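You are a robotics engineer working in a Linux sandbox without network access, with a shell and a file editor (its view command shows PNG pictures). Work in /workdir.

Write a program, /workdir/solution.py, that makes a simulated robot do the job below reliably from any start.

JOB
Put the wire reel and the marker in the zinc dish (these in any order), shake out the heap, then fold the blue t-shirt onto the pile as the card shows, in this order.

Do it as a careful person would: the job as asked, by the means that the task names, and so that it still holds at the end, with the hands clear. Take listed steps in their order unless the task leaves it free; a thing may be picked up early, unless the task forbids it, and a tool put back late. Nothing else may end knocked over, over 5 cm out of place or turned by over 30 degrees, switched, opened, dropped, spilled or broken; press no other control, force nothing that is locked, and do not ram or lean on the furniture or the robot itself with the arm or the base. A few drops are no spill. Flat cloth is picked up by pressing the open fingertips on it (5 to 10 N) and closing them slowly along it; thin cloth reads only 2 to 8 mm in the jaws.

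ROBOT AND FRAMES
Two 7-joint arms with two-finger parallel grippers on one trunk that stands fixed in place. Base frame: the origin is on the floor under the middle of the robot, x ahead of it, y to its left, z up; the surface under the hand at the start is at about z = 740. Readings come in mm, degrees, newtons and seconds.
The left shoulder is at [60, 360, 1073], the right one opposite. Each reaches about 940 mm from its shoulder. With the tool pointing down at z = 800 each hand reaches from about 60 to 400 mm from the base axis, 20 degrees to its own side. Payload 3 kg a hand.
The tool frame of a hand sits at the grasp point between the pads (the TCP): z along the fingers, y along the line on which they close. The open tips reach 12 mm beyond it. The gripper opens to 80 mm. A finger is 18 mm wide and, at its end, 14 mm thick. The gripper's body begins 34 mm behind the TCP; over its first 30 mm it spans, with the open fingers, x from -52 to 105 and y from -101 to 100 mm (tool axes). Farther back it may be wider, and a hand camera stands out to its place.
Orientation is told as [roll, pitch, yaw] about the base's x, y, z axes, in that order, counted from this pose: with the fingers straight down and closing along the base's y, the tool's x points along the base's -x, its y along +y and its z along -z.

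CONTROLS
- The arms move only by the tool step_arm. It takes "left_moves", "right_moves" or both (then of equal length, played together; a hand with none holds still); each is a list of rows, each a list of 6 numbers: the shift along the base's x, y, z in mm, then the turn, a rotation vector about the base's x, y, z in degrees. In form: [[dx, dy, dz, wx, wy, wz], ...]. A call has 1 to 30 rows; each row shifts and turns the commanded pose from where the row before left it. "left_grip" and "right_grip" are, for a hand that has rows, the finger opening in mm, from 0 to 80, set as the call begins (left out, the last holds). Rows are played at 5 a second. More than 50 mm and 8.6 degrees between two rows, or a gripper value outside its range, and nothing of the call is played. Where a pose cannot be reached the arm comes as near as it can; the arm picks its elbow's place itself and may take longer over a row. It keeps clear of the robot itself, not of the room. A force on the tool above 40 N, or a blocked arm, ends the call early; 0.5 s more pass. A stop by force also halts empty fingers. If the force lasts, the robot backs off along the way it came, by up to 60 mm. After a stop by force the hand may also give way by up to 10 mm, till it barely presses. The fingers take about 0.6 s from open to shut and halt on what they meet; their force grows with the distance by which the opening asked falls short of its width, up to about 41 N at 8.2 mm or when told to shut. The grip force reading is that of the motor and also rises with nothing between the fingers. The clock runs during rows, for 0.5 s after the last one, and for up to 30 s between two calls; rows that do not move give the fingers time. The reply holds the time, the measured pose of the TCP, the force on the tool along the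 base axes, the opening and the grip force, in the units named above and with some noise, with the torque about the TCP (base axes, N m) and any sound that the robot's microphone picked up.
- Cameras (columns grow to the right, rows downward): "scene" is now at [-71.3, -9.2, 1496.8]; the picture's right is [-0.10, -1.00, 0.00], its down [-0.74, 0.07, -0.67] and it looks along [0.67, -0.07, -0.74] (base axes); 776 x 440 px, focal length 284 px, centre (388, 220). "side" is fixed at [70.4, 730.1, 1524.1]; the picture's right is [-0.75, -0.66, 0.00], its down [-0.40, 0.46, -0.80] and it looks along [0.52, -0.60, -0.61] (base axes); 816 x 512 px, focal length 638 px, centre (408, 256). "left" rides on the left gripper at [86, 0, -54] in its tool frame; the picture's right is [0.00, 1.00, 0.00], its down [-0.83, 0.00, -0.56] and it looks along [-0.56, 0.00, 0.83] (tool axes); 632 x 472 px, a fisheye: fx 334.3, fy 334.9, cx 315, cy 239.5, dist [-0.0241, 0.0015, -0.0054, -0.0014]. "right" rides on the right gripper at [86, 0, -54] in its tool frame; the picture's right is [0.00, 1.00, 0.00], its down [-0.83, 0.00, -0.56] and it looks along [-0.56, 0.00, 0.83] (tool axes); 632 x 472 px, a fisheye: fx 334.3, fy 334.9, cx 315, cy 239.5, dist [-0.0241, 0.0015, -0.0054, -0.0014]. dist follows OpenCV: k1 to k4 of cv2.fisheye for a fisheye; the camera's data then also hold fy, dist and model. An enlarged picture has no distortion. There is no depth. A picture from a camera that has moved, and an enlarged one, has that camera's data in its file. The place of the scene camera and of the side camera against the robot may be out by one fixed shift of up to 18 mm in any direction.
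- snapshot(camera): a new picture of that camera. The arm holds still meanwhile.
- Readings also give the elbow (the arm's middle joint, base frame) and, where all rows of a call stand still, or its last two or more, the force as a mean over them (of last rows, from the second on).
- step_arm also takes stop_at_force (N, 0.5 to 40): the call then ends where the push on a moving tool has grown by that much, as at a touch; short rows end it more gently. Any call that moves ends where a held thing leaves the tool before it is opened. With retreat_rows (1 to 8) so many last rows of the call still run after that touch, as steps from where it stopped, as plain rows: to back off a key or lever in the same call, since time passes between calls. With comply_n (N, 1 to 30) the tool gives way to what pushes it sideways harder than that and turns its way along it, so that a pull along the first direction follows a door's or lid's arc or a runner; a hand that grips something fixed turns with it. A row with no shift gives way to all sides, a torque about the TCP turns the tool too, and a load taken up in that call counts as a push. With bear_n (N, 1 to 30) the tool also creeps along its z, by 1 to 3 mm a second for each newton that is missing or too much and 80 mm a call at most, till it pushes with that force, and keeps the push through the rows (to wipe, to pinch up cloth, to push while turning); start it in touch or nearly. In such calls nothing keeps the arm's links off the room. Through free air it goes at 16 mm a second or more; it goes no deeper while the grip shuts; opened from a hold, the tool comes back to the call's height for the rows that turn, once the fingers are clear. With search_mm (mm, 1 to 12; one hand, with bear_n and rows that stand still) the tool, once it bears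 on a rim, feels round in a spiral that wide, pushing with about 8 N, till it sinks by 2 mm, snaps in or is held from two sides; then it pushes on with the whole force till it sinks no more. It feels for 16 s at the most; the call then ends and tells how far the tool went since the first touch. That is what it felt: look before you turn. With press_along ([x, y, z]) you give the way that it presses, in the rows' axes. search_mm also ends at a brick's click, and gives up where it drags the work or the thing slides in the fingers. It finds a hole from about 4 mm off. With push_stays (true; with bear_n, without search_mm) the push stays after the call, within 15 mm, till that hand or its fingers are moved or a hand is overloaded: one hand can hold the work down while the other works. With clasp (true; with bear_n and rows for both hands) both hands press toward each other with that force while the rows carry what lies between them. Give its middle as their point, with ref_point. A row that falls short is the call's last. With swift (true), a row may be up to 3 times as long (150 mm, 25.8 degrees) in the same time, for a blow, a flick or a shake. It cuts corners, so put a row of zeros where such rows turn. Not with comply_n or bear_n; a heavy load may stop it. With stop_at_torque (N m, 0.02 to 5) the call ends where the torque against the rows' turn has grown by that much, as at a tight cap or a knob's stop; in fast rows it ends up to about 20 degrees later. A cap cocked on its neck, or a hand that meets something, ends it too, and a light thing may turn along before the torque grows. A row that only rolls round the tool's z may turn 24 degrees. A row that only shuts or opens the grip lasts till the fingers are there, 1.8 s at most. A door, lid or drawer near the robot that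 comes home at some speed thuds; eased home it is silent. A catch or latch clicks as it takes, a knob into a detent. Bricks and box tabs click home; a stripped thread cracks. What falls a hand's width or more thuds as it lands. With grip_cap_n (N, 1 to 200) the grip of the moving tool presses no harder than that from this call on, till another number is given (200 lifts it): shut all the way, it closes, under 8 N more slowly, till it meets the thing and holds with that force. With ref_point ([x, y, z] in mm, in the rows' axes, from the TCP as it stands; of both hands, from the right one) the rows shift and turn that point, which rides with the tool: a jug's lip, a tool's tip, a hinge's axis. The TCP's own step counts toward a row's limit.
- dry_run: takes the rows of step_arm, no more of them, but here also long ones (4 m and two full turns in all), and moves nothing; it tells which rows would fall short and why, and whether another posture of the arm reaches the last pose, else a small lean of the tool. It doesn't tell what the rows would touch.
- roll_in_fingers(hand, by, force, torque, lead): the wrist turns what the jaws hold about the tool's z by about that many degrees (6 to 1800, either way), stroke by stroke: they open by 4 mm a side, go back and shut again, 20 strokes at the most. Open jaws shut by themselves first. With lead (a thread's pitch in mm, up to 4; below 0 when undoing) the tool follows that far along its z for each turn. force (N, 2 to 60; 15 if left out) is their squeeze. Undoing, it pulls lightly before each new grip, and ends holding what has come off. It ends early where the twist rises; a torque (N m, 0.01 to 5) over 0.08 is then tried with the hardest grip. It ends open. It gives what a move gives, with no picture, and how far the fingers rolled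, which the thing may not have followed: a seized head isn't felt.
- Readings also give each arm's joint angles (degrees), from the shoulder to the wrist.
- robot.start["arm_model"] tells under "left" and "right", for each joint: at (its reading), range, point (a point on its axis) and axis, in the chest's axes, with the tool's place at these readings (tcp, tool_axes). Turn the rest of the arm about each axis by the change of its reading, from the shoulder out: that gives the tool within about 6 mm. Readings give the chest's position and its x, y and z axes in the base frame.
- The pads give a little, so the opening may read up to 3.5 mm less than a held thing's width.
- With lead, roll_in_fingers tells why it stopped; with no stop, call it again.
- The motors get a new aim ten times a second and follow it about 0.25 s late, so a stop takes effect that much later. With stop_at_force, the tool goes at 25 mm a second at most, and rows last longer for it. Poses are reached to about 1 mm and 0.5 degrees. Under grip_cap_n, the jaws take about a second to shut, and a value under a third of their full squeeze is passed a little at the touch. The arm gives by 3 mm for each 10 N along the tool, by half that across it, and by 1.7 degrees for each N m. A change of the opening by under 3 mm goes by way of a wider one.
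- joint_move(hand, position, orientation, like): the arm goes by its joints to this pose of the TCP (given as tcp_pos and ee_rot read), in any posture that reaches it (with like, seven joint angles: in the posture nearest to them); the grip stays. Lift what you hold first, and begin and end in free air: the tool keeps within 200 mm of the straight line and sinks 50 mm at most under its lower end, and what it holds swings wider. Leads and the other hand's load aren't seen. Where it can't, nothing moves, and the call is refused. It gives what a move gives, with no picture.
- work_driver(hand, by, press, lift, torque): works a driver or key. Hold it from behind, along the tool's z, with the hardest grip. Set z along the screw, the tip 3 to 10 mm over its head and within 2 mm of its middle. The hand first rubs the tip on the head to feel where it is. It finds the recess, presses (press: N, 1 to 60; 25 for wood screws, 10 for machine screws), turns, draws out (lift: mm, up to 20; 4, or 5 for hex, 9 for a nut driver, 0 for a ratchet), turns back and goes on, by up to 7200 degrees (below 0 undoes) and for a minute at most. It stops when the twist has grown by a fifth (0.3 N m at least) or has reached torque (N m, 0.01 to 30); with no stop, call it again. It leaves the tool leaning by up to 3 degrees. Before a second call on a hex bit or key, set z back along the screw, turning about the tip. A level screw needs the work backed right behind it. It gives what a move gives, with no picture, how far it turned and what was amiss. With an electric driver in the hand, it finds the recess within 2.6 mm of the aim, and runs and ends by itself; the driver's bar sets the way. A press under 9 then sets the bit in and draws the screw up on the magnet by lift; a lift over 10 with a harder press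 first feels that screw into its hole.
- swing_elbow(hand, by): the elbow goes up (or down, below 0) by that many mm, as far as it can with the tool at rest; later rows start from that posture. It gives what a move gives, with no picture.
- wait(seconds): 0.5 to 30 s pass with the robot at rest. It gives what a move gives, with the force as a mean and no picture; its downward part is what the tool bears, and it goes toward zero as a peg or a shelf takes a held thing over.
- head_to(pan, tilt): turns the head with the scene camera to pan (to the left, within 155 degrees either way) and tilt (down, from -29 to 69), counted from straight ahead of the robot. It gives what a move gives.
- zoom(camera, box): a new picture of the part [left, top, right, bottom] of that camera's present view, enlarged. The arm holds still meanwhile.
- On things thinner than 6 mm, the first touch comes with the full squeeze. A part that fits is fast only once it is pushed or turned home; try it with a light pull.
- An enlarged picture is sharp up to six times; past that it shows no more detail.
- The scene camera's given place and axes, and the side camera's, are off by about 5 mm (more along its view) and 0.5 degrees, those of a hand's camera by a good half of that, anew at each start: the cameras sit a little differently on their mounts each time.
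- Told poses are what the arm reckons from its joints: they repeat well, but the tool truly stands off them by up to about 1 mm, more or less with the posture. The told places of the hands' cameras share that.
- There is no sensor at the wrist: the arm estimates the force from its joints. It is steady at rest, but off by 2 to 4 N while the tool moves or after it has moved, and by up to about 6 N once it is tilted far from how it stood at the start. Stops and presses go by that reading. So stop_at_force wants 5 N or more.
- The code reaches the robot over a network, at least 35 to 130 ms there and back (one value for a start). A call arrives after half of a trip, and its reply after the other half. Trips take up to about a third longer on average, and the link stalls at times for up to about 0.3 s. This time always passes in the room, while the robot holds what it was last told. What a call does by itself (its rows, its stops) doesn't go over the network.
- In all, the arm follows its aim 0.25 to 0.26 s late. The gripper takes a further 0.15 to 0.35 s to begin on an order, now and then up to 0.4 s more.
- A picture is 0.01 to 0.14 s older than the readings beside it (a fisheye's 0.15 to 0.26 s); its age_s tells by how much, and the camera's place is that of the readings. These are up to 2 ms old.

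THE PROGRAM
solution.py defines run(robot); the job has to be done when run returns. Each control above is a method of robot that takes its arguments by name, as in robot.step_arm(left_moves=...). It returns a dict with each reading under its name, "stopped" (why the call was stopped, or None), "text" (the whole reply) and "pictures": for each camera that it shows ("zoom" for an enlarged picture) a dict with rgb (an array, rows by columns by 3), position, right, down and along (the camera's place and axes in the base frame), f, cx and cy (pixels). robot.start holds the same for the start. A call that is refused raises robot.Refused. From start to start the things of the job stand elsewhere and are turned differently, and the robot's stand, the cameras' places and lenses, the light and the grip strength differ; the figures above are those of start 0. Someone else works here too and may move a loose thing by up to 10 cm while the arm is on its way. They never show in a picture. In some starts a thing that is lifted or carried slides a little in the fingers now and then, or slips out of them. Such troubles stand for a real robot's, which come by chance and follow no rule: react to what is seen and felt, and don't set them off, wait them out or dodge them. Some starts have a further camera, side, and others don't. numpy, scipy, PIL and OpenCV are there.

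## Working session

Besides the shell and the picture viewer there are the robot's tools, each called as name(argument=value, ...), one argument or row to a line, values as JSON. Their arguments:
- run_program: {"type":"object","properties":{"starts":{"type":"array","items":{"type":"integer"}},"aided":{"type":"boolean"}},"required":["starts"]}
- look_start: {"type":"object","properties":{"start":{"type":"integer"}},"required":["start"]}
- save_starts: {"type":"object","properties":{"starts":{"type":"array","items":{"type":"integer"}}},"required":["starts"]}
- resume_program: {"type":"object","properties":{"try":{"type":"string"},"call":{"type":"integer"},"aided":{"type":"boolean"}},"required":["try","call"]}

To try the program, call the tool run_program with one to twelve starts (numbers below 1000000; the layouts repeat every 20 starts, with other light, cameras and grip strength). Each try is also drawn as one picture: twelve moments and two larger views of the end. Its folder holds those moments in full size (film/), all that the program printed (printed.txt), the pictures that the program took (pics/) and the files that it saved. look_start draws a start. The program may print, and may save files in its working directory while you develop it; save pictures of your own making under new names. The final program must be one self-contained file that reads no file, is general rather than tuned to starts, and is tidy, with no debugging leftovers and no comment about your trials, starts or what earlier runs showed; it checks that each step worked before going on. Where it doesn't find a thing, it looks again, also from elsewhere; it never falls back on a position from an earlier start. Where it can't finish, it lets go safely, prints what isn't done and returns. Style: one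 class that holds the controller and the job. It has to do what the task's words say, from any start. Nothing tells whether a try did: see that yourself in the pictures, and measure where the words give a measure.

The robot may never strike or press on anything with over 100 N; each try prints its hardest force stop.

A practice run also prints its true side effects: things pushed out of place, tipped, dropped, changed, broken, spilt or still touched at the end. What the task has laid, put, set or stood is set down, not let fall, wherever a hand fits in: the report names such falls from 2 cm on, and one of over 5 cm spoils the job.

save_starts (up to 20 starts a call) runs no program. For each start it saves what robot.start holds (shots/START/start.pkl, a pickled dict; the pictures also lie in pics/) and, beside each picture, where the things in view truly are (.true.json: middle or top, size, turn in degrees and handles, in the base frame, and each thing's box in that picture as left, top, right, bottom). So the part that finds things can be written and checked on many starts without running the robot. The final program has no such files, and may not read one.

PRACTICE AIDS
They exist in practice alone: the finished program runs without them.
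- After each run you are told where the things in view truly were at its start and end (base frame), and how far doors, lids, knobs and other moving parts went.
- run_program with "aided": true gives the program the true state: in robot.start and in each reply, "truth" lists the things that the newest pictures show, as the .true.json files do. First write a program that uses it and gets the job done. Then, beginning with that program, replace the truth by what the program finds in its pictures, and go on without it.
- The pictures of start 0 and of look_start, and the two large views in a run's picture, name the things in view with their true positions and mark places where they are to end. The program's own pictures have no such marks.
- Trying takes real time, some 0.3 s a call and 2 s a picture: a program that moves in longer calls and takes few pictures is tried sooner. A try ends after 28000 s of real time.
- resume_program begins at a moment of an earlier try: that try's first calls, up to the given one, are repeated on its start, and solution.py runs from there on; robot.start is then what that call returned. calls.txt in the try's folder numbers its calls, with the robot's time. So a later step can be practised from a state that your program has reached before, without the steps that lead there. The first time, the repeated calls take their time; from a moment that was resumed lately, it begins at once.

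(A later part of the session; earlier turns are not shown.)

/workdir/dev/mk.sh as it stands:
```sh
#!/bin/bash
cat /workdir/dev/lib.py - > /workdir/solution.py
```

run_program(
  starts=[3],
  aided=true,
)

```text
start 3: the program ran to its end; ended at 49 s after 21 calls; force stops 0; side effects: work shirt is still touched; picture: runs/003_start3/film.png
truly, at the start (base frame, mm): wire reel middle [459.0, 185.0, 754.0], turned 94.0 degrees; odds dish top [763.0, -525.0, 744.0], turned -90.0 degrees; marker middle [465.0, -300.0, 749.0], turned 72.0 degrees; blue t-shirt middle [541.0, -36.0, 784.0], its own corners (two of the hem, then the upper outer ends) [[533.0, 57.0, 743.0], [559.0, -47.0, 742.0], [415.0, 44.0, 752.0], [600.0, 32.0, 741.0]], the middle of its top edge [509.0, -146.0, 744.0], 12% lying open; red towel middle [677.0, 470.0, 760.0], its own corners [[638.0, 465.0, 741.0], [599.0, 400.0, 762.0], [626.0, 427.0, 772.0], [707.0, 593.0, 741.0]], 25% lying open; bent rod middle [624.0, 632.0, 762.0], turned -88.0 degrees; clamp strap middle [503.0, 639.0, 756.0], turned 2.0 degrees; wing nut middle [426.0, 639.0, 759.0], turned -50.0 degrees; bent rod middle [624.0, 714.0, 762.0], turned -92.0 degrees; clamp strap middle [503.0, 714.0, 756.0], turned -3.0 degrees; rod board middle [551.0, 714.0, 749.0], turned -90.0 degrees; wing nut middle [426.0, 714.0, 759.0], turned -70.0 degrees
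truly, at the end (base frame, mm): wire reel middle [791.0, -525.0, 758.0], turned 94.0 degrees; odds dish top [763.0, -525.0, 744.0], turned -90.0 degrees; marker middle [731.0, -525.0, 753.0], turned 90.0 degrees; blue t-shirt middle [498.0, -98.0, 1284.0], its own corners (two of the hem, then the upper outer ends) [[452.0, -40.0, 1219.0], [497.0, -89.0, 1288.0], [439.0, -94.0, 1080.0], [503.0, -31.0, 1091.0]], the middle of its top edge [543.0, -177.0, 1118.0], 8% lying open; wing nut middle [426.0, 639.0, 759.0], turned -50.0 degrees; clamp strap middle [503.0, 639.0, 756.0], turned 2.0 degrees; wing nut middle [426.0, 714.0, 759.0], turned -70.0 degrees; clamp strap middle [503.0, 714.0, 756.0], turned -3.0 degrees; rod board middle [551.0, 714.0, 749.0], turned -90.0 degrees; bent rod middle [624.0, 632.0, 762.0], turned -88.0 degrees; clamp strap middle [503.0, 789.0, 756.0], turned 4.0 degrees
arker l:[351, 549, 1100] r[0, 0, 0] F[0.3, 0.2, 0.3] w80.0 g0.1 r:[464, -300, 756] r[0, 0, 72] F[-0.8, 1.6, -1.8] w61.8 g0.0 
[24.9|40] grip 0 l:[351, 549, 1100] r[0, 0, 0] F[-0.6, -0.6, 0.7] w80.0 g0.0 r:[464, -300, 755] r[0, 0, 72] F[0.3, 0.5, -1.4] w17.7 g13.3 
[28.6|49] carry l:[351, 549, 1100] r[0, 0, 0] F[-0.3, -0.2, 1.2] w80.0 g0.0 r:[731, -525, 780] r[0, 0, 90] F[-1.5, 1.1, -1.8] w17.7 g13.1 
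[30.5|53] set l:[351, 549, 1100] r[0, 0, 0] F[-0.1, -0.1, 1.4] w80.0 g0.1 r:[731, -525, 759] r[0, 0, 90] F[1.6, 0.6, 1.7] w17.7 g13.0 stopped in row 7 (right hand): the force on the tool changed by as much as was asked; the commanded pose now lies on the row's line, as far along as the tool got
      ["stopped in row 7 (right hand): the force on the tool changed by as much as was asked; the commanded pose now lies on the row's line, as far along as the tool got"]
[32.0|55] grip 30 l:[351, 549, 1100] r[0, 0, 0] F[0.0, -0.5, 1.2] w80.0 g0.1 r:[731, -524, 759] r[0, 0, 90] F[0.4, 1.1, 0.7] w29.6 g0.1 
[35.9|60] up l:[352, 549, 1100] r[0, 0, 0] F[0.0, 0.0, -0.1] w80.0 g0.1 r:[500, -401, 999] r[0, 0, 0] F[0.8, 1.0, -2.7] w29.6 g0.0 
    shirt {'centre': [541.0, -36.0, 784.0], 'top_z': 884.0, 'own_corners': [[533.0, 57.0, 743.0], [559.0, -47.0, 742.0], [415.0, 44.0, 752.0], [600.0, 32.0, 741.0]], 'lies_open': 0.12, 'neck': [509.0, -146.0, 744.0]}
[39.3|76] over heap l:[351, 549, 1100] r[0, 0, 0] F[-0.9, -0.2, -0.4] w80.0 g0.0 r:[540, -34, 815] r[0, 0, 0] F[0.0, 2.2, 2.6] w80.0 g0.1 
[43.6|172] grip 0 l:[351, 549, 1100] r[0, 0, 0] F[-0.2, -0.8, -0.4] w80.0 g0.1 r:[540, -35, 815] r[0, 0, 0] F[0.1, 2.6, -0.9] w8.1 g20.3 
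[46.2|220] lift l:[352, 549, 1100] r[0, 0, 0] F[0.5, -1.5, 0.9] w80.0 g0.1 r:[500, -100, 1249] r[0, 0, 0] F[-0.1, 2.5, -2.1] w7.9 g19.4 
    shirt {'centre': [513.0, -99.0, 1075.0], 'top_z': 1282.0, 'own_corners': [[472.0, -39.0, 1009.0], [515.0, -89.0, 1078.0], [450.0, -90.0, 872.0], [525.0, -22.0, 882.0]], 'lies_open': 0.09, 'neck': [546.0, -186.0, 909.0]}
[48.5|257] lift l:[351, 549, 1100] r[0, 0, 0] F[-0.5, -0.9, -0.7] w80.0 g0.0 r:[483, -100, 1459] r[0, 0, 0] F[1.0, 2.1, -0.8] w7.9 g19.8 
      ['right hand out of reach, approached as far as the arm can: row 6 (row 6: the arm is stretched; short by 42.0 mm and 0.0 degrees)']
    shirt {'centre': [498.0, -98.0, 1284.0], 'top_z': 1492.0, 'own_corners': [[452.0, -39.0, 1219.0], [497.0, -89.0, 1288.0], [439.0, -94.0, 1080.0], [504.0, -31.0, 1091.0]], 'lies_open': 0.09, 'neck': [543.0, -177.0, 1118.0]}
```

View /workdir/runs/003_start3/film.png

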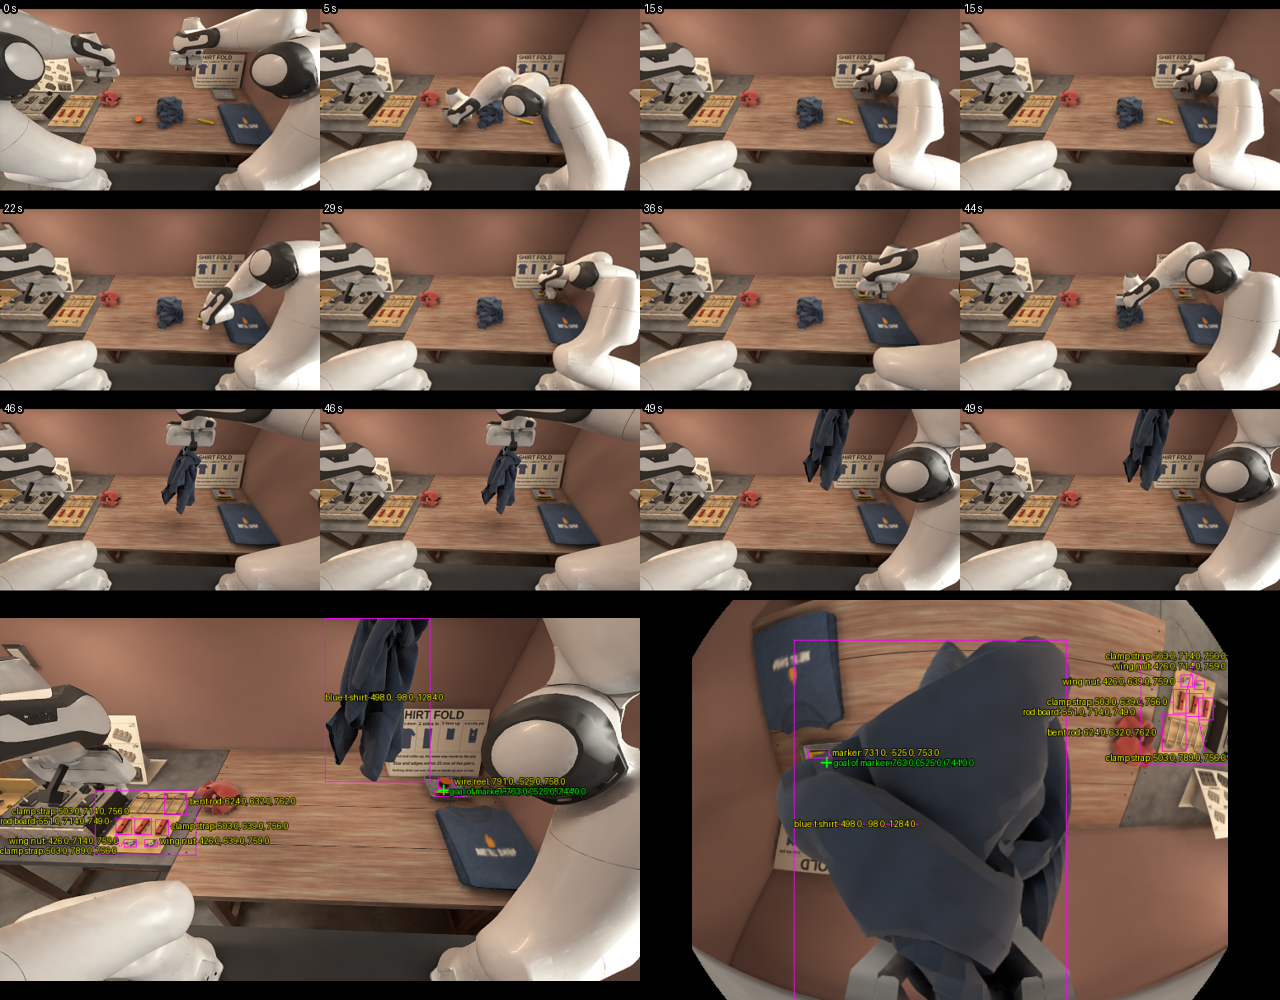

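run_program(
  starts=[0,1,2,4],
  aided=true,
)

```text
start 0: the program ran to its end; ended at 17 s after 8 calls; force stops 0; side effects: work shirt is still touched; picture: runs/004_start0/film.png
truly, at the start (base frame, mm): wire reel middle [384.0, 66.0, 754.0], turned 73.0 degrees; odds dish top [763.0, -625.0, 744.0], turned -90.0 degrees; marker middle [492.0, -398.0, 749.0], turned 52.0 degrees; blue t-shirt middle [496.0, -153.0, 784.0], its own corners (two of the hem, then the upper outer ends) [[503.0, -247.0, 743.0], [477.0, -143.0, 742.0], [621.0, -234.0, 752.0], [436.0, -222.0, 741.0]], the middle of its top edge [527.0, -44.0, 744.0], 12% lying open; red towel middle [677.0, 370.0, 760.0], its own corners [[639.0, 365.0, 741.0], [599.0, 300.0, 762.0], [626.0, 326.0, 772.0], [707.0, 492.0, 741.0]], 25% lying open; clamp strap middle [503.0, 539.0, 756.0], turned 2.0 degrees; wing nut middle [426.0, 539.0, 759.0], turned -50.0 degrees; bent rod middle [625.0, 532.0, 762.0], turned -88.0 degrees
truly, at the end (base frame, mm): wire reel middle [384.0, 66.0, 754.0], turned 73.0 degrees; odds dish top [763.0, -625.0, 744.0], turned -90.0 degrees; marker middle [492.0, -398.0, 749.0], turned 52.0 degrees; blue t-shirt middle [482.0, -99.0, 1248.0], its own corners (two of the hem, then the upper outer ends) [[522.0, -148.0, 1153.0], [569.0, -91.0, 1126.0], [469.0, -8.0, 1059.0], [494.0, -167.0, 1073.0]], the middle of its top edge [404.0, -53.0, 1108.0], 10% lying open; wing nut middle [426.0, 539.0, 759.0], turned -50.0 degrees; wing nut middle [426.0, 614.0, 759.0], turned -70.0 degrees; clamp strap middle [503.0, 539.0, 756.0], turned 2.0 degrees; clamp strap middle [503.0, 614.0, 756.0], turned -3.0 degrees; clamp strap middle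 [503.0, 689.0, 756.0], turned 4.0 degrees; rod board middle [551.0, 614.0, 749.0], turned -90.0 degrees; bent rod middle [625.0, 532.0, 762.0], turned -88.0 degrees; bent rod middle [625.0, 614.0, 762.0], turned -92.0 degrees
wall 1798019047.3930302
    shirt {'centre': [496.0, -153.0, 784.0], 'top_z': 884.0, 'own_corners': [[503.0, -247.0, 743.0], [477.0, -143.0, 742.0], [621.0, -234.0, 752.0], [436.0, -222.0, 741.0]], 'lies_open': 0.12, 'neck': [527.0, -44.0, 744.0]}
[2.7|4] look l:[350, 551, 1100] r[0, 0, 0] F[0.5, -0.5, 1.2] w80.1 g0.0 r:[600, -605, 1000] r[0, -35, 0] F[-1.3, 2.1, 0.2] w80.1 g0.1 
[6.6|28] over heap l:[350, 550, 1100] r[0, 0, 0] F[0.7, -0.9, 1.2] w80.1 g0.1 r:[496, -152, 859] r[0, 0, 0] F[-0.5, -0.3, 1.3] w80.1 g0.0 
[11.6|143] shut l:[350, 550, 1100] r[0, 0, 0] F[0.6, 0.4, 1.4] w80.1 g0.1 r:[496, -154, 854] r[0, 0, 0] F[-1.7, -0.2, 0.7] w5.2 g41.0 
[14.7|238] lift l:[350, 550, 1100] r[0, 0, 0] F[0.7, 0.3, -0.3] w80.1 g0.1 r:[499, -101, 1351] r[0, 0, 0] F[-1.4, -0.2, -1.7] w5.2 g41.3 
    shirt {'centre': [482.0, -98.0, 1151.0], 'top_z': 1366.0, 'own_corners': [[524.0, -143.0, 1056.0], [566.0, -83.0, 1029.0], [465.0, -5.0, 963.0], [500.0, -165.0, 977.0]], 'lies_open': 0.1, 'neck': [403.0, -53.0, 1011.0]}
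[16.8|286] shake l:[350, 550, 1100] r[0, 0, 0] F[-2.0, 0.4, 0.4] w80.1 g0.0 r:[500, -101, 1448] r[0, 0, 0] F[-0.7, -0.7, -0.7] w5.2 g41.0 
      ['right hand out of reach, approached as far as the arm can: row 1 (row 1: the arm is stretched; short by 3.0 mm and 0.0 degrees)']
    shirt {'centre': [483.0, -99.0, 1248.0], 'top_z': 1463.0, 'own_corners': [[523.0, -145.0, 1154.0], [569.0, -89.0, 1126.0], [471.0, -6.0, 1060.0], [498.0, -168.0, 1075.0]], 'lies_open': 0.1, 'neck': [406.0, -52.0, 1108.0]}
wall 1798019337.5373297

start 1: the program ran to its end; ended at 19 s after 8 calls; force stops 0; side effects: work shirt is still touched; picture: runs/004_start1/film.png
truly, at the start (base frame, mm): wire reel middle [412.0, 139.0, 754.0], turned 101.0 degrees; odds dish top [763.0, -525.0, 744.0], turned -90.0 degrees; marker middle [460.0, -288.0, 749.0], turned 57.0 degrees; blue t-shirt middle [496.0, -53.0, 784.0], its own corners (two of the hem, then the upper outer ends) [[503.0, -147.0, 743.0], [477.0, -43.0, 742.0], [621.0, -134.0, 752.0], [436.0, -122.0, 741.0]], the middle of its top edge [527.0, 56.0, 744.0], 12% lying open; red towel middle [677.0, 470.0, 760.0], its own corners [[639.0, 465.0, 741.0], [599.0, 400.0, 762.0], [626.0, 426.0, 772.0], [707.0, 592.0, 741.0]], 25% lying open
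truly, at the end (base frame, mm): wire reel middle [412.0, 139.0, 754.0], turned 101.0 degrees; odds dish top [763.0, -525.0, 744.0], turned -90.0 degrees; marker middle [460.0, -288.0, 749.0], turned 57.0 degrees; blue t-shirt middle [485.0, -103.0, 1150.0], its own corners (two of the hem, then the upper outer ends) [[519.0, -154.0, 1058.0], [586.0, -102.0, 1029.0], [457.0, -13.0, 953.0], [483.0, -171.0, 981.0]], the middle of its top edge [408.0, -77.0, 1010.0], 10% lying open; wing nut middle [426.0, 639.0, 759.0], turned -50.0 degrees; clamp strap middle [503.0, 639.0, 756.0], turned 2.0 degrees; wing nut middle [426.0, 714.0, 759.0], turned -70.0 degrees; clamp strap middle [503.0, 714.0, 756.0], turned -3.0 degrees; rod board middle [551.0, 714.0, 749.0], turned -90.0 degrees; clamp strap middle [503.0, 789.0, 756.0], turned 4.0 degrees; bent rod middle [625.0, 632.0, 762.0], turned -88.0 degrees
wall 1798019050.808266
    shirt {'centre': [496.0, -53.0, 784.0], 'top_z': 884.0, 'own_corners': [[503.0, -147.0, 743.0], [477.0, -43.0, 742.0], [621.0, -134.0, 752.0], [436.0, -122.0, 741.0]], 'lies_open': 0.12, 'neck': [527.0, 56.0, 744.0]}
[2.4|3] look l:[350, 550, 1100] r[0, 0, 0] F[0.4, -2.9, 2.4] w80.0 g0.1 r:[600, -506, 1001] r[0, -35, 0] F[1.1, 1.1, -1.3] w80.0 g0.1 
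[6.3|26] over heap l:[350, 550, 1100] r[0, 0, 0] F[0.4, 1.1, 2.6] w80.0 g0.0 r:[496, -52, 858] r[0, 0, 0] F[-0.7, 0.3, 0.3] w80.0 g0.1 
[9.7|107] shut l:[350, 550, 1100] r[0, 0, 0] F[0.5, 0.8, 3.2] w80.0 g0.1 r:[497, -53, 854] r[0, 0, 0] F[-1.6, -0.1, 0.8] w5.4 g39.9 
[12.7|183] lift l:[350, 550, 1100] r[0, 0, 0] F[0.8, -0.5, 1.7] w80.0 g0.1 r:[500, -101, 1349] r[0, 0, 0] F[-0.2, -0.2, -1.0] w5.4 g40.6 
    shirt {'centre': [486.0, -104.0, 1149.0], 'top_z': 1370.0, 'own_corners': [[522.0, -155.0, 1058.0], [588.0, -102.0, 1031.0], [463.0, -15.0, 953.0], [488.0, -168.0, 982.0]], 'lies_open': 0.1, 'neck': [411.0, -81.0, 1009.0]}
[19.2|334] shake l:[350, 550, 1100] r[0, 0, 0] F[1.8, -0.7, 1.5] w80.0 g0.1 r:[500, -100, 1350] r[0, 0, 0] F[0.4, -0.4, -0.4] w5.4 g39.5 
    shirt {'centre': [485.0, -103.0, 1150.0], 'top_z': 1370.0, 'own_corners': [[519.0, -155.0, 1058.0], [587.0, -102.0, 1029.0], [457.0, -13.0, 953.0], [484.0, -170.0, 981.0]], 'lies_open': 0.1, 'neck': [407.0, -77.0, 1010.0]}
wall 1798019388.0132086

start 2: the program ran to its end; ended at 21 s after 8 calls; force stops 0; side effects: work shirt is still touched; picture: runs/004_start2/film.png
truly, at the start (base frame, mm): wire reel middle [415.0, 139.0, 754.0], turned 75.0 degrees; odds dish top [763.0, -525.0, 744.0], turned -90.0 degrees; marker middle [479.0, -296.0, 749.0], turned 60.0 degrees; blue t-shirt middle [541.0, -36.0, 784.0], its own corners (two of the hem, then the upper outer ends) [[533.0, 57.0, 743.0], [559.0, -47.0, 742.0], [415.0, 44.0, 752.0], [600.0, 32.0, 741.0]], the middle of its top edge [509.0, -146.0, 744.0], 12% lying open; red towel middle [677.0, 470.0, 760.0], its own corners [[638.0, 465.0, 741.0], [599.0, 400.0, 762.0], [626.0, 427.0, 772.0], [707.0, 593.0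, 741.0]], 25% lying open
truly, at the end (base frame, mm): wire reel middle [415.0, 139.0, 754.0], turned 75.0 degrees; odds dish top [763.0, -525.0, 744.0], turned -90.0 degrees; marker middle [479.0, -296.0, 749.0], turned 60.0 degrees; blue t-shirt middle [521.0, -101.0, 1149.0], its own corners (two of the hem, then the upper outer ends) [[491.0, -43.0, 1070.0], [402.0, -79.0, 1030.0], [534.0, -186.0, 947.0], [537.0, -34.0, 980.0]], the middle of its top edge [578.0, -144.0, 1006.0], 9% lying open; wing nut middle [426.0, 639.0, 759.0], turned -50.0 degrees; clamp strap middle [503.0, 639.0, 756.0], turned 2.0 degrees; wing nut middle [426.0, 714.0, 759.0], turned -70.0 degrees; clamp strap middle [503.0, 714.0, 756.0], turned -3.0 degrees; rod board middle [551.0, 714.0, 749.0], turned -90.0 degrees; clamp strap middle [503.0, 789.0, 756.0], turned 4.0 degrees; bent rod middle [624.0, 632.0, 762.0], turned -88.0 degrees
wall 1798019047.5952072
    shirt {'centre': [541.0, -36.0, 784.0], 'top_z': 884.0, 'own_corners': [[533.0, 57.0, 743.0], [559.0, -47.0, 742.0], [415.0, 44.0, 752.0], [600.0, 32.0, 741.0]], 'lies_open': 0.12, 'neck': [509.0, -146.0, 744.0]}
[2.5|3] look l:[350, 550, 1100] r[0, 0, 0] F[1.9, -1.0, -0.7] w80.0 g0.1 r:[600, -505, 1000] r[0, -35, 0] F[0.8, -0.1, 0.9] w80.0 g0.0 
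[6.3|19] over heap l:[350, 550, 1100] r[0, 0, 0] F[0.4, -0.3, -0.8] w80.0 g0.1 r:[540, -35, 859] r[0, 0, 0] F[1.5, -0.3, 0.6] w80.0 g0.0 
[10.7|122] shut l:[350, 550, 1100] r[0, 0, 0] F[0.6, -0.9, -0.4] w80.0 g0.0 r:[541, -36, 853] r[0, 0, 0] F[1.0, 0.9, 0.4] w5.2 g42.8 
[13.8|211] lift l:[350, 550, 1100] r[0, 0, 0] F[0.8, -0.2, -1.6] w80.0 g0.0 r:[500, -100, 1350] r[0, 0, 0] F[0.8, 0.4, -0.8] w5.2 g43.2 
    shirt {'centre': [518.0, -106.0, 1151.0], 'top_z': 1368.0, 'own_corners': [[485.0, -51.0, 1069.0], [410.0, -92.0, 1029.0], [529.0, -195.0, 958.0], [529.0, -46.0, 979.0]], 'lies_open': 0.09, 'neck': [572.0, -155.0, 1007.0]}
[20.4|350] shake l:[350, 550, 1100] r[0, 0, 0] F[2.1, -0.1, -1.9] w80.0 g0.0 r:[501, -100, 1350] r[0, 0, 0] F[-0.2, 0.2, -0.8] w5.2 g43.0 
    shirt {'centre': [521.0, -101.0, 1148.0], 'top_z': 1369.0, 'own_corners': [[492.0, -43.0, 1070.0], [402.0, -78.0, 1030.0], [533.0, -186.0, 947.0], [537.0, -34.0, 979.0]], 'lies_open': 0.09, 'neck': [578.0, -145.0, 1006.0]}
wall 1798019400.6793125

start 4: the program ran to its end; ended at 21 s after 8 calls; force stops 0; side effects: work shirt is still touched; picture: runs/004_start4/film.png
truly, at the start (base frame, mm): wire reel middle [457.0, -33.0, 754.0], turned 98.0 degrees; odds dish top [763.0, -725.0, 744.0], turned -90.0 degrees; marker middle [430.0, -502.0, 749.0], turned 76.0 degrees; blue t-shirt middle [496.0, -253.0, 784.0], its own corners (two of the hem, then the upper outer ends) [[503.0, -347.0, 743.0], [477.0, -243.0, 742.0], [621.0, -334.0, 752.0], [436.0, -322.0, 741.0]], the middle of its top edge [527.0, -144.0, 744.0], 12% lying open; red towel middle [677.0, 270.0, 760.0], its own corners [[639.0, 265.0, 741.0], [599.0, 200.0, 762.0], [626.0, 226.0, 772.0], [707.0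, 392.0, 741.0]], 25% lying open; bent rod middle [625.0, 432.0, 762.0], turned -88.0 degrees; clamp strap middle [503.0, 439.0, 756.0], turned 2.0 degrees; bent rod middle [625.0, 514.0, 762.0], turned -92.0 degrees; wing nut middle [426.0, 439.0, 759.0], turned -50.0 degrees
truly, at the end (base frame, mm): wire reel middle [457.0, -33.0, 754.0], turned 98.0 degrees; odds dish top [763.0, -725.0, 744.0], turned -90.0 degrees; marker middle [430.0, -502.0, 749.0], turned 76.0 degrees; blue t-shirt middle [484.0, -99.0, 1143.0], its own corners (two of the hem, then the upper outer ends) [[516.0, -141.0, 1046.0], [566.0, -92.0, 1023.0], [460.0, -15.0, 951.0], [502.0, -166.0, 971.0]], the middle of its top edge [420.0, -59.0, 1001.0], 9% lying open; wing nut middle [426.0, 514.0, 759.0], turned -70.0 degrees; wing nut middle [426.0, 439.0, 759.0], turned -50.0 degrees; clamp strap middle [503.0, 514.0, 756.0], turned -3.0 degrees; clamp strap middle [503.0, 589.0, 756.0], turned 4.0 degrees; clamp strap middle [503.0, 439.0, 756.0], turned 2.0 degrees; rod board middle [551.0, 514.0, 749.0], turned -90.0 degrees; bent rod middle [625.0, 514.0, 762.0], turned -92.0 degrees; bent rod middle [625.0, 596.0, 762.0], turned -89.0 degrees
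wall 1798019048.7991476
    shirt {'centre': [496.0, -253.0, 784.0], 'top_z': 884.0, 'own_corners': [[503.0, -347.0, 743.0], [477.0, -243.0, 742.0], [621.0, -334.0, 752.0], [436.0, -322.0, 741.0]], 'lies_open': 0.12, 'neck': [527.0, -144.0, 744.0]}
[2.9|3] look l:[350, 550, 1100] r[0, 0, 0] F[0.8, -0.7, -1.0] w79.9 g0.1 r:[600, -706, 999] r[0, -35, 0] F[-0.7, -0.9, -1.2] w79.9 g0.1 
[7.0|26] over heap l:[350, 550, 1100] r[0, 0, 0] F[0.7, -2.1, 0.4] w79.9 g0.0 r:[496, -252, 858] r[0, 0, 0] F[0.3, -1.2, 0.2] w79.9 g0.1 
[10.6|112] shut l:[350, 550, 1100] r[0, 0, 0] F[-0.3, -1.9, 0.5] w79.9 g0.0 r:[496, -253, 855] r[0, 0, 0] F[-0.9, -1.1, 0.6] w5.3 g32.1 
[13.6|184] lift l:[350, 550, 1100] r[0, 0, 0] F[0.1, -1.3, -0.5] w79.9 g0.0 r:[499, -100, 1350] r[0, 0, 0] F[-0.3, -0.9, -1.5] w5.3 g32.2 
    shirt {'centre': [484.0, -93.0, 1146.0], 'top_z': 1365.0, 'own_corners': [[520.0, -131.0, 1049.0], [569.0, -72.0, 1028.0], [457.0, -5.0, 956.0], [508.0, -147.0, 974.0]], 'lies_open': 0.09, 'neck': [419.0, -51.0, 1006.0]}
[20.7|342] shake l:[350, 550, 1100] r[0, 0, 0] F[0.4, -0.4, 0.1] w79.9 g0.1 r:[499, -100, 1346] r[0, 0, 0] F[-1.2, -0.7, -2.6] w5.3 g32.0 
    shirt {'centre': [484.0, -99.0, 1143.0], 'top_z': 1362.0, 'own_corners': [[516.0, -141.0, 1046.0], [566.0, -92.0, 1023.0], [460.0, -16.0, 951.0], [502.0, -166.0, 971.0]], 'lies_open': 0.09, 'neck': [421.0, -60.0, 1001.0]}
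wall 1798019394.4063592
```

```bash
cd /workdir; for d in runs/00[4-7]*; do echo $d; cut -c1-250 $d/printed.txt; done
```

```text
runs/004_start0
wall 1798019047.3930302
    shirt {'centre': [496.0, -153.0, 784.0], 'top_z': 884.0, 'own_corners': [[503.0, -247.0, 743.0], [477.0, -143.0, 742.0], [621.0, -234.0, 752.0], [436.0, -222.0, 741.0]], 'lies_open': 0.12, 'neck': [527.0, -44.0, 744.0]}
[2.7|4] look l:[350, 551, 1100] r[0, 0, 0] F[0.5, -0.5, 1.2] w80.1 g0.0 r:[600, -605, 1000] r[0, -35, 0] F[-1.3, 2.1, 0.2] w80.1 g0.1 
[6.6|28] over heap l:[350, 550, 1100] r[0, 0, 0] F[0.7, -0.9, 1.2] w80.1 g0.1 r:[496, -152, 859] r[0, 0, 0] F[-0.5, -0.3, 1.3] w80.1 g0.0 
[11.6|143] shut l:[350, 550, 1100] r[0, 0, 0] F[0.6, 0.4, 1.4] w80.1 g0.1 r:[496, -154, 854] r[0, 0, 0] F[-1.7, -0.2, 0.7] w5.2 g41.0 
[14.7|238] lift l:[350, 550, 1100] r[0, 0, 0] F[0.7, 0.3, -0.3] w80.1 g0.1 r:[499, -101, 1351] r[0, 0, 0] F[-1.4, -0.2, -1.7] w5.2 g41.3 
    shirt {'centre': [482.0, -98.0, 1151.0], 'top_z': 1366.0, 'own_corners': [[524.0, -143.0, 1056.0], [566.0, -83.0, 1029.0], [465.0, -5.0, 963.0], [500.0, -165.0, 977.0]], 'lies_open': 0.1, 'neck': [403.0, -53.0, 1011.0]}
[16.8|286] shake l:[350, 550, 1100] r[0, 0, 0] F[-2.0, 0.4, 0.4] w80.1 g0.0 r:[500, -101, 1448] r[0, 0, 0] F[-0.7, -0.7, -0.7] w5.2 g41.0 
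      ['right hand out of reach, approached as far as the arm can: row 1 (row 1: the arm is stretched; short by 3.0 mm and 0.0 degrees)']
    shirt {'centre': [483.0, -99.0, 1248.0], 'top_z': 1463.0, 'own_corners': [[523.0, -145.0, 1154.0], [569.0, -89.0, 1126.0], [471.0, -6.0, 1060.0], [498.0, -168.0, 1075.0]], 'lies_open': 0.1, 'neck': [406.0, -52.0, 1108.0]}
wall 1798019337.5373297
runs/004_start1
wall 1798019050.808266
    shirt {'centre': [496.0, -53.0, 784.0], 'top_z': 884.0, 'own_corners': [[503.0, -147.0, 743.0], [477.0, -43.0, 742.0], [621.0, -134.0, 752.0], [436.0, -122.0, 741.0]], 'lies_open': 0.12, 'neck': [527.0, 56.0, 744.0]}
[2.4|3] look l:[350, 550, 1100] r[0, 0, 0] F[0.4, -2.9, 2.4] w80.0 g0.1 r:[600, -506, 1001] r[0, -35, 0] F[1.1, 1.1, -1.3] w80.0 g0.1 
[6.3|26] over heap l:[350, 550, 1100] r[0, 0, 0] F[0.4, 1.1, 2.6] w80.0 g0.0 r:[496, -52, 858] r[0, 0, 0] F[-0.7, 0.3, 0.3] w80.0 g0.1 
[9.7|107] shut l:[350, 550, 1100] r[0, 0, 0] F[0.5, 0.8, 3.2] w80.0 g0.1 r:[497, -53, 854] r[0, 0, 0] F[-1.6, -0.1, 0.8] w5.4 g39.9 
[12.7|183] lift l:[350, 550, 1100] r[0, 0, 0] F[0.8, -0.5, 1.7] w80.0 g0.1 r:[500, -101, 1349] r[0, 0, 0] F[-0.2, -0.2, -1.0] w5.4 g40.6 
    shirt {'centre': [486.0, -104.0, 1149.0], 'top_z': 1370.0, 'own_corners': [[522.0, -155.0, 1058.0], [588.0, -102.0, 1031.0], [463.0, -15.0, 953.0], [488.0, -168.0, 982.0]], 'lies_open': 0.1, 'neck': [411.0, -81.0, 1009.0]}
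[19.2|334] shake l:[350, 550, 1100] r[0, 0, 0] F[1.8, -0.7, 1.5] w80.0 g0.1 r:[500, -100, 1350] r[0, 0, 0] F[0.4, -0.4, -0.4] w5.4 g39.5 
    shirt {'centre': [485.0, -103.0, 1150.0], 'top_z': 1370.0, 'own_corners': [[519.0, -155.0, 1058.0], [587.0, -102.0, 1029.0], [457.0, -13.0, 953.0], [484.0, -170.0, 981.0]], 'lies_open': 0.1, 'neck': [407.0, -77.0, 1010.0]}
wall 1798019388.0132086
runs/004_start2
wall 1798019047.5952072
    shirt {'centre': [541.0, -36.0, 784.0], 'top_z': 884.0, 'own_corners': [[533.0, 57.0, 743.0], [559.0, -47.0, 742.0], [415.0, 44.0, 752.0], [600.0, 32.0, 741.0]], 'lies_open': 0.12, 'neck': [509.0, -146.0, 744.0]}
[2.5|3] look l:[350, 550, 1100] r[0, 0, 0] F[1.9, -1.0, -0.7] w80.0 g0.1 r:[600, -505, 1000] r[0, -35, 0] F[0.8, -0.1, 0.9] w80.0 g0.0 
[6.3|19] over heap l:[350, 550, 1100] r[0, 0, 0] F[0.4, -0.3, -0.8] w80.0 g0.1 r:[540, -35, 859] r[0, 0, 0] F[1.5, -0.3, 0.6] w80.0 g0.0 
[10.7|122] shut l:[350, 550, 1100] r[0, 0, 0] F[0.6, -0.9, -0.4] w80.0 g0.0 r:[541, -36, 853] r[0, 0, 0] F[1.0, 0.9, 0.4] w5.2 g42.8 
[13.8|211] lift l:[350, 550, 1100] r[0, 0, 0] F[0.8, -0.2, -1.6] w80.0 g0.0 r:[500, -100, 1350] r[0, 0, 0] F[0.8, 0.4, -0.8] w5.2 g43.2 
    shirt {'centre': [518.0, -106.0, 1151.0], 'top_z': 1368.0, 'own_corners': [[485.0, -51.0, 1069.0], [410.0, -92.0, 1029.0], [529.0, -195.0, 958.0], [529.0, -46.0, 979.0]], 'lies_open': 0.09, 'neck': [572.0, -155.0, 1007.0]}
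[20.4|350] shake l:[350, 550, 1100] r[0, 0, 0] F[2.1, -0.1, -1.9] w80.0 g0.0 r:[501, -100, 1350] r[0, 0, 0] F[-0.2, 0.2, -0.8] w5.2 g43.0 
    shirt {'centre': [521.0, -101.0, 1148.0], 'top_z': 1369.0, 'own_corners': [[492.0, -43.0, 1070.0], [402.0, -78.0, 1030.0], [533.0, -186.0, 947.0], [537.0, -34.0, 979.0]], 'lies_open': 0.09, 'neck': [578.0, -145.0, 1006.0]}
wall 1798019400.6793125
runs/004_start4
wall 1798019048.7991476
    shirt {'centre': [496.0, -253.0, 784.0], 'top_z': 884.0, 'own_corners': [[503.0, -347.0, 743.0], [477.0, -243.0, 742.0], [621.0, -334.0, 752.0], [436.0, -322.0, 741.0]], 'lies_open': 0.12, 'neck': [527.0, -144.0, 744.0]}
[2.9|3] look l:[350, 550, 1100] r[0, 0, 0] F[0.8, -0.7, -1.0] w79.9 g0.1 r:[600, -706, 999] r[0, -35, 0] F[-0.7, -0.9, -1.2] w79.9 g0.1 
[7.0|26] over heap l:[350, 550, 1100] r[0, 0, 0] F[0.7, -2.1, 0.4] w79.9 g0.0 r:[496, -252, 858] r[0, 0, 0] F[0.3, -1.2, 0.2] w79.9 g0.1 
[10.6|112] shut l:[350, 550, 1100] r[0, 0, 0] F[-0.3, -1.9, 0.5] w79.9 g0.0 r:[496, -253, 855] r[0, 0, 0] F[-0.9, -1.1, 0.6] w5.3 g32.1 
[13.6|184] lift l:[350, 550, 1100] r[0, 0, 0] F[0.1, -1.3, -0.5] w79.9 g0.0 r:[499, -100, 1350] r[0, 0, 0] F[-0.3, -0.9, -1.5] w5.3 g32.2 
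    shirt {'centre': [484.0, -93.0, 1146.0], 'top_z': 1365.0, 'own_corners': [[520.0, -131.0, 1049.0], [569.0, -72.0, 1028.0], [457.0, -5.0, 956.0], [508.0, -147.0, 974.0]], 'lies_open': 0.09, 'neck': [419.0, -51.0, 1006.0]}
[20.7|342] shake l:[350, 550, 1100] r[0, 0, 0] F[0.4, -0.4, 0.1] w79.9 g0.1 r:[499, -100, 1346] r[0, 0, 0] F[-1.2, -0.7, -2.6] w5.3 g32.0 
    shirt {'centre': [484.0, -99.0, 1143.0], 'top_z': 1362.0, 'own_corners': [[516.0, -141.0, 1046.0], [566.0, -92.0, 1023.0], [460.0, -16.0, 951.0], [502.0, -166.0, 971.0]], 'lies_open': 0.09, 'neck': [421.0, -60.0, 1001.0]}
wall 1798019394.4063592
```

```bash
cd /workdir; ls runs/004_start2/pics; cd dev; python3 -c "
from cam import *
a=cv2.imread('../runs/004_start2/pics/002_zoom.png')[::-1,::-1]
b=cv2.imread('../runs/004_start2/pics/008_scene.png')
b=cv2.resize(b[0:260,300:560],(632,632),interpolation=cv2.INTER_CUBIC)
cv2.imwrite('out/a.png',np.hstack([a,b]))
"
```

```text
000_left.json
000_left.png
000_right.json
000_right.png
000_scene.json
000_scene.png
000_side.json
000_side.png
002_zoom.json
002_zoom.png
008_scene.json
008_scene.png
011_scene.json
011_scene.png
```

View /workdir/dev/out/a.png

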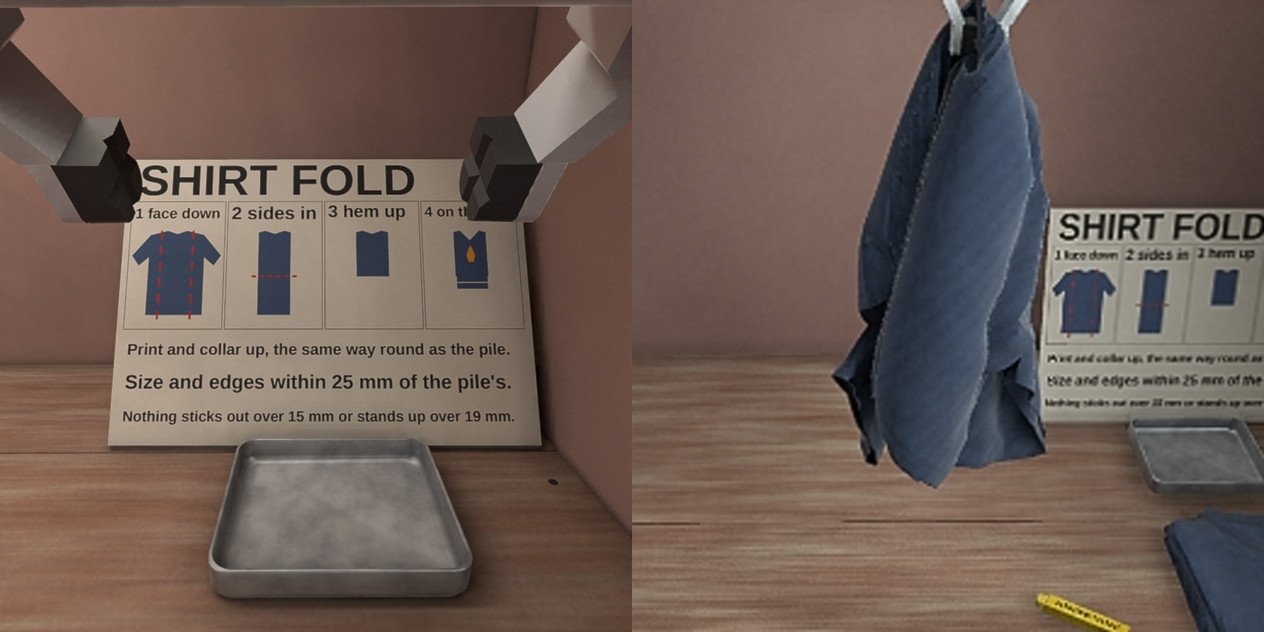

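```bash
cd /workdir; cat > dev/lib.py <<'E'
import numpy as np, time, pickle, cv2
from scipy.spatial.transform import Rotation as Rot
R0=np.diag([-1.,1,-1])
def ori(yaw=0,pitch=0,roll=0):
    return Rot.from_euler('xyz',[roll,pitch,yaw],degrees=True).as_matrix()
def frame(z,x):
    """fingers along z, camera side toward x"""
    z=np.array(z,float);z/=np.linalg.norm(z);x=np.array(x,float);x=x-z*(x@z);x/=np.linalg.norm(x)
    return np.stack([x,np.cross(z,x),z],1)@R0.T
def A(*a): return np.array(a,float)
LOG=open('log.txt','w',buffering=1)
def P(*a): print(*a,file=LOG)
class X:
    def __init__(s,robot):
        s.r=robot; s.o=dict(robot.start); s.t0=time.time(); s.tl=s.o.get('time_s',0); s.n=0
        if 'left_tcp_pos' not in s.o: s.o.update(robot.wait(seconds=0.5))
    def pos(s,h): return np.array(s.o[h+'_tcp_pos'],float)
    def rot(s,h): return Rot.from_euler('xyz',s.o[h+'_ee_rot'],degrees=True).as_matrix()
    def log(s,tag='',hs=('left','right')):
        o=s.o
        P(f"[{o['time_s']:.1f} +{o['time_s']-s.tl:.1f}|{time.time()-s.t0:.0f}] {tag}",*[f"{h[0]}:{np.round(s.pos(h)).astype(int).tolist()} r{np.round(o[h+'_ee_rot']).astype(int).tolist()} F{np.round(o[h+'_wrist_force']).astype(int).tolist()} w{o[h+'_gripper_width']} g{o[h+'_gripper_force']:.0f} q{np.round(o[h+'_joint angles']).astype(int).tolist()}".replace(', ',',') for h in hs])
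        s.tl=o['time_s']
    def call(s,tag='',**k):
        o=s.r.step_arm(**k); s.o.update(o); hs=[h for h in('left','right') if h+'_moves' in k]
        s.log(f"{tag}({len(k[hs[0]+'_moves'])})",hs)
        ex=[l for l in o['text'].split('\n') if not l.startswith(('time_s','left_','right_','chest','head','left joints','right joints'))]
        if ex: P('     ',ex)
        return o
    def go(s,tag='',step=45,turn=8,grip=None,hold=0,**k):
        """left=/right= lists of waypoints (p,R or None)"""
        W={h:k.pop(h) for h in('left','right') if h in k}
        W={h:(w if isinstance(w,list) else [w]) for h,w in W.items()}
        cur={h:(s.pos(h),s.rot(h)) for h in W}
        rows={h:[] for h in W}
        for i in range(max(len(w) for w in W.values())):
            d={}
            for h,w in W.items():
                p,R=w[min(i,len(w)-1)]
                p=cur[h][0] if p is None else np.array(p,float);R=cur[h][1] if R is None else R
                d[h]=np.r_[p-cur[h][0],Rot.from_matrix(R@cur[h][1].T).as_rotvec(degrees=True)]
                cur[h]=(p,R)
            n=max(1,*[int(np.ceil(max(np.linalg.norm(v[:3])/step,np.linalg.norm(v[3:])/turn))) for v in d.values()])
            for h in W: rows[h]+=[(d[h]/n).tolist()]*n
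        for h in W: rows[h]+=[[0]*6]*hold
        n=len(next(iter(rows.values())))
        for a in range(0,n,30):
            kk=dict(k)
            for h in W:
                kk[h+'_moves']=rows[h][a:a+30]
                if grip is not None: 
                    g=grip.get(h) if isinstance(grip,dict) else grip
                    if g is not None: kk[h+'_grip']=g
            o=s.call(tag,**kk)
            if o['stopped']: break
        return o
    def fast(s,tag='',step=140,turn=24,**k): return s.go(tag,step=step,turn=turn,swift=True,**k)
    def grip(s,h,w,n=1,**k):
        hs=[h] if isinstance(h,str) else h
        for h in hs: k[h+'_moves']=[[0]*6]*n;k[h+'_grip']=w
        return s.call(f'grip {w}',**k)
    def snap(s,c):
        o=s.r.snapshot(camera=c)
        if 'truth' in o: s.o['truth']=o['truth']
        return o['pictures'][c]
    def head(s,p,t):
        s.o.update(s.r.head_to(pan=p,tilt=t)); s.log(f'head {p} {t}',())
    def zoom(s,c,box):
        o=s.r.zoom(camera=c,box=box)
        if 'truth' in o: s.o['truth']=o['truth']
        return o['pictures']['zoom']
    def truth(s,n):
        for t in s.o['truth']:
            if t['name']==n: return t
    def shirt(s):
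        t=s.truth('blue t-shirt')
        if t: P('    shirt',np.array(t['own_corners']+[t['neck']],int).tolist(),'top',t['top_z'],'open',t['lies_open'])
        return t
E
dev/mk.sh <<'E'
def run(robot):
    x=X(robot)
    x.go('a',left=([450,300,1100],ori()),right=([450,-300,1100],ori()))
    x.head(0,0);x.snap('scene');x.head(-60,15);x.snap('scene');x.head(60,15);x.snap('scene');x.head(0,69);x.snap('scene');x.head(0,30)
    x.grip('right',0);x.grip('right',80);x.grip('right',0,n=3)
    x.go('open moving',right=([450,-300,1090],None),grip=80,step=5)
    x.go('shut moving',right=([450,-300,1100],None),grip=0,step=5)
    x.call('shake z',right_moves=[[0,0,100,0,0,0],[0,0,-100,0,0,0]]*2,swift=True)
    x.call('shake x',right_moves=[[100,0,0,0,0,0],[-100,0,0,0,0,0]]*2,swift=True)
    x.call('shake x50',right_moves=[[49,0,0,0,0,0],[-49,0,0,0,0,0]]*2)
    x.fast('fast y',right=([450,140,1100],None),left=([450,600,1100],None),step=149)
    x.fast('fast y',right=([450,-300,1100],None),left=([450,300,1100],None),step=149)
    x.fast('fast x',right=([740,-300,1100],None),step=149)
    x.fast('fast x',right=([300,-300,1100],None),step=149)
    x.fast('fast z',right=([450,-300,850],None),step=149)
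    x.fast('fast z',right=([450,-300,1290],None),step=149)
    x.fast('fast yaw',right=([450,-300,1100],ori(100)),step=149)
    x.fast('fast yaw',right=([450,-300,1100],ori(0)),step=149)
    x.fast('level fwd high',right=([600,-150,1650],ori(0,-90)))
    x.snap('scene')
    x.fast('left level -y',left=([550,50,1000],frame([0,-1,0],[0,0,1])))
    x.snap('scene');x.snap('left')
    x.fast('left back',left=([450,300,1100],ori()))
    x.fast('left level -y cam down',left=([550,50,1100],frame([0,-1,0],[0,0,-1])))
    x.snap('scene');x.snap('left')
    x.fast('left back',left=([450,300,1100],ori()))
    x.fast('left level -y cam back',left=([550,50,1000],frame([0,-1,0],[-1,0,0])))
    x.snap('scene');x.snap('left')
    x.fast('left back',left=([450,300,1100],ori()),right=([450,-300,1100],ori()))
    x.fast('down',left=([350,330,790],ori()),right=([330,-330,790],ori()))
    x.go('touch',left=([350,330,760],ori()),right=([330,-330,760],ori()))
    x.call('bear',left_moves=[[0]*6],right_moves=[[0]*6],bear_n=7)
    x.call('bear shut',left_moves=[[0]*6],right_moves=[[0]*6],bear_n=7,left_grip=0)
    x.go('up',left=([350,330,790],ori()),right=([330,-330,790],ori()),grip=60)
    x.go('press',left=([350,330,750],ori()),right=([330,-330,749],ori()),hold=2)
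    x.grip(['left','right'],0)
    x.go('up',left=([350,330,790],ori()),right=([330,-330,790],ori()),grip=60)
E
```

```text
(no output)
```

run_program(
  starts=[1],
  aided=true,
)

```text
start 1: the program ran to its end; ended at 66 s after 48 calls; force stops 1, the hardest at 40 N; side effects: none; picture: runs/005_start1/film.png
truly, at the start (base frame, mm): wire reel middle [412.0, 139.0, 754.0], turned 101.0 degrees; odds dish top [763.0, -525.0, 744.0], turned -90.0 degrees; marker middle [460.0, -288.0, 749.0], turned 57.0 degrees; blue t-shirt middle [496.0, -53.0, 784.0], its own corners (two of the hem, then the upper outer ends) [[503.0, -147.0, 743.0], [477.0, -43.0, 742.0], [621.0, -134.0, 752.0], [436.0, -122.0, 741.0]], the middle of its top edge [527.0, 56.0, 744.0], 12% lying open; red towel middle [677.0, 470.0, 760.0], its own corners [[639.0, 465.0, 741.0], [599.0, 400.0, 762.0], [626.0, 426.0, 772.0], [707.0, 592.0, 741.0]], 25% lying open
truly, at the end (base frame, mm): wire reel middle [412.0, 139.0, 754.0], turned 101.0 degrees; odds dish top [763.0, -525.0, 744.0], turned -90.0 degrees; marker middle [460.0, -288.0, 749.0], turned 57.0 degrees; blue t-shirt middle [496.0, -53.0, 784.0], its own corners (two of the hem, then the upper outer ends) [[503.0, -147.0, 743.0], [477.0, -43.0, 742.0], [621.0, -134.0, 752.0], [436.0, -122.0, 741.0]], the middle of its top edge [527.0, 56.0, 744.0], 12% lying open; folded blue t-shirt middle [468.0, -547.0, 749.0], turned -92.0 degrees; folded blue t-shirt middle [451.0, -552.0, 769.0], turned -89.0 degrees; wing nut middle [426.0, 639.0, 759.0], turned -50.0 degrees; clamp strap middle [503.0, 639.0, 756.0], turned 2.0 degrees; red towel middle [677.0, 470.0, 760.0], its own corners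 [[639.0, 465.0, 741.0], [599.0, 400.0, 762.0], [626.0, 426.0, 772.0], [707.0, 592.0, 741.0]], 25% lying open; wing nut middle [426.0, 714.0, 759.0], turned -70.0 degrees; bent rod middle [625.0, 632.0, 762.0], turned -88.0 degrees; clamp strap middle [503.0, 714.0, 756.0], turned -3.0 degrees; rod board middle [551.0, 714.0, 749.0], turned -90.0 degrees
```

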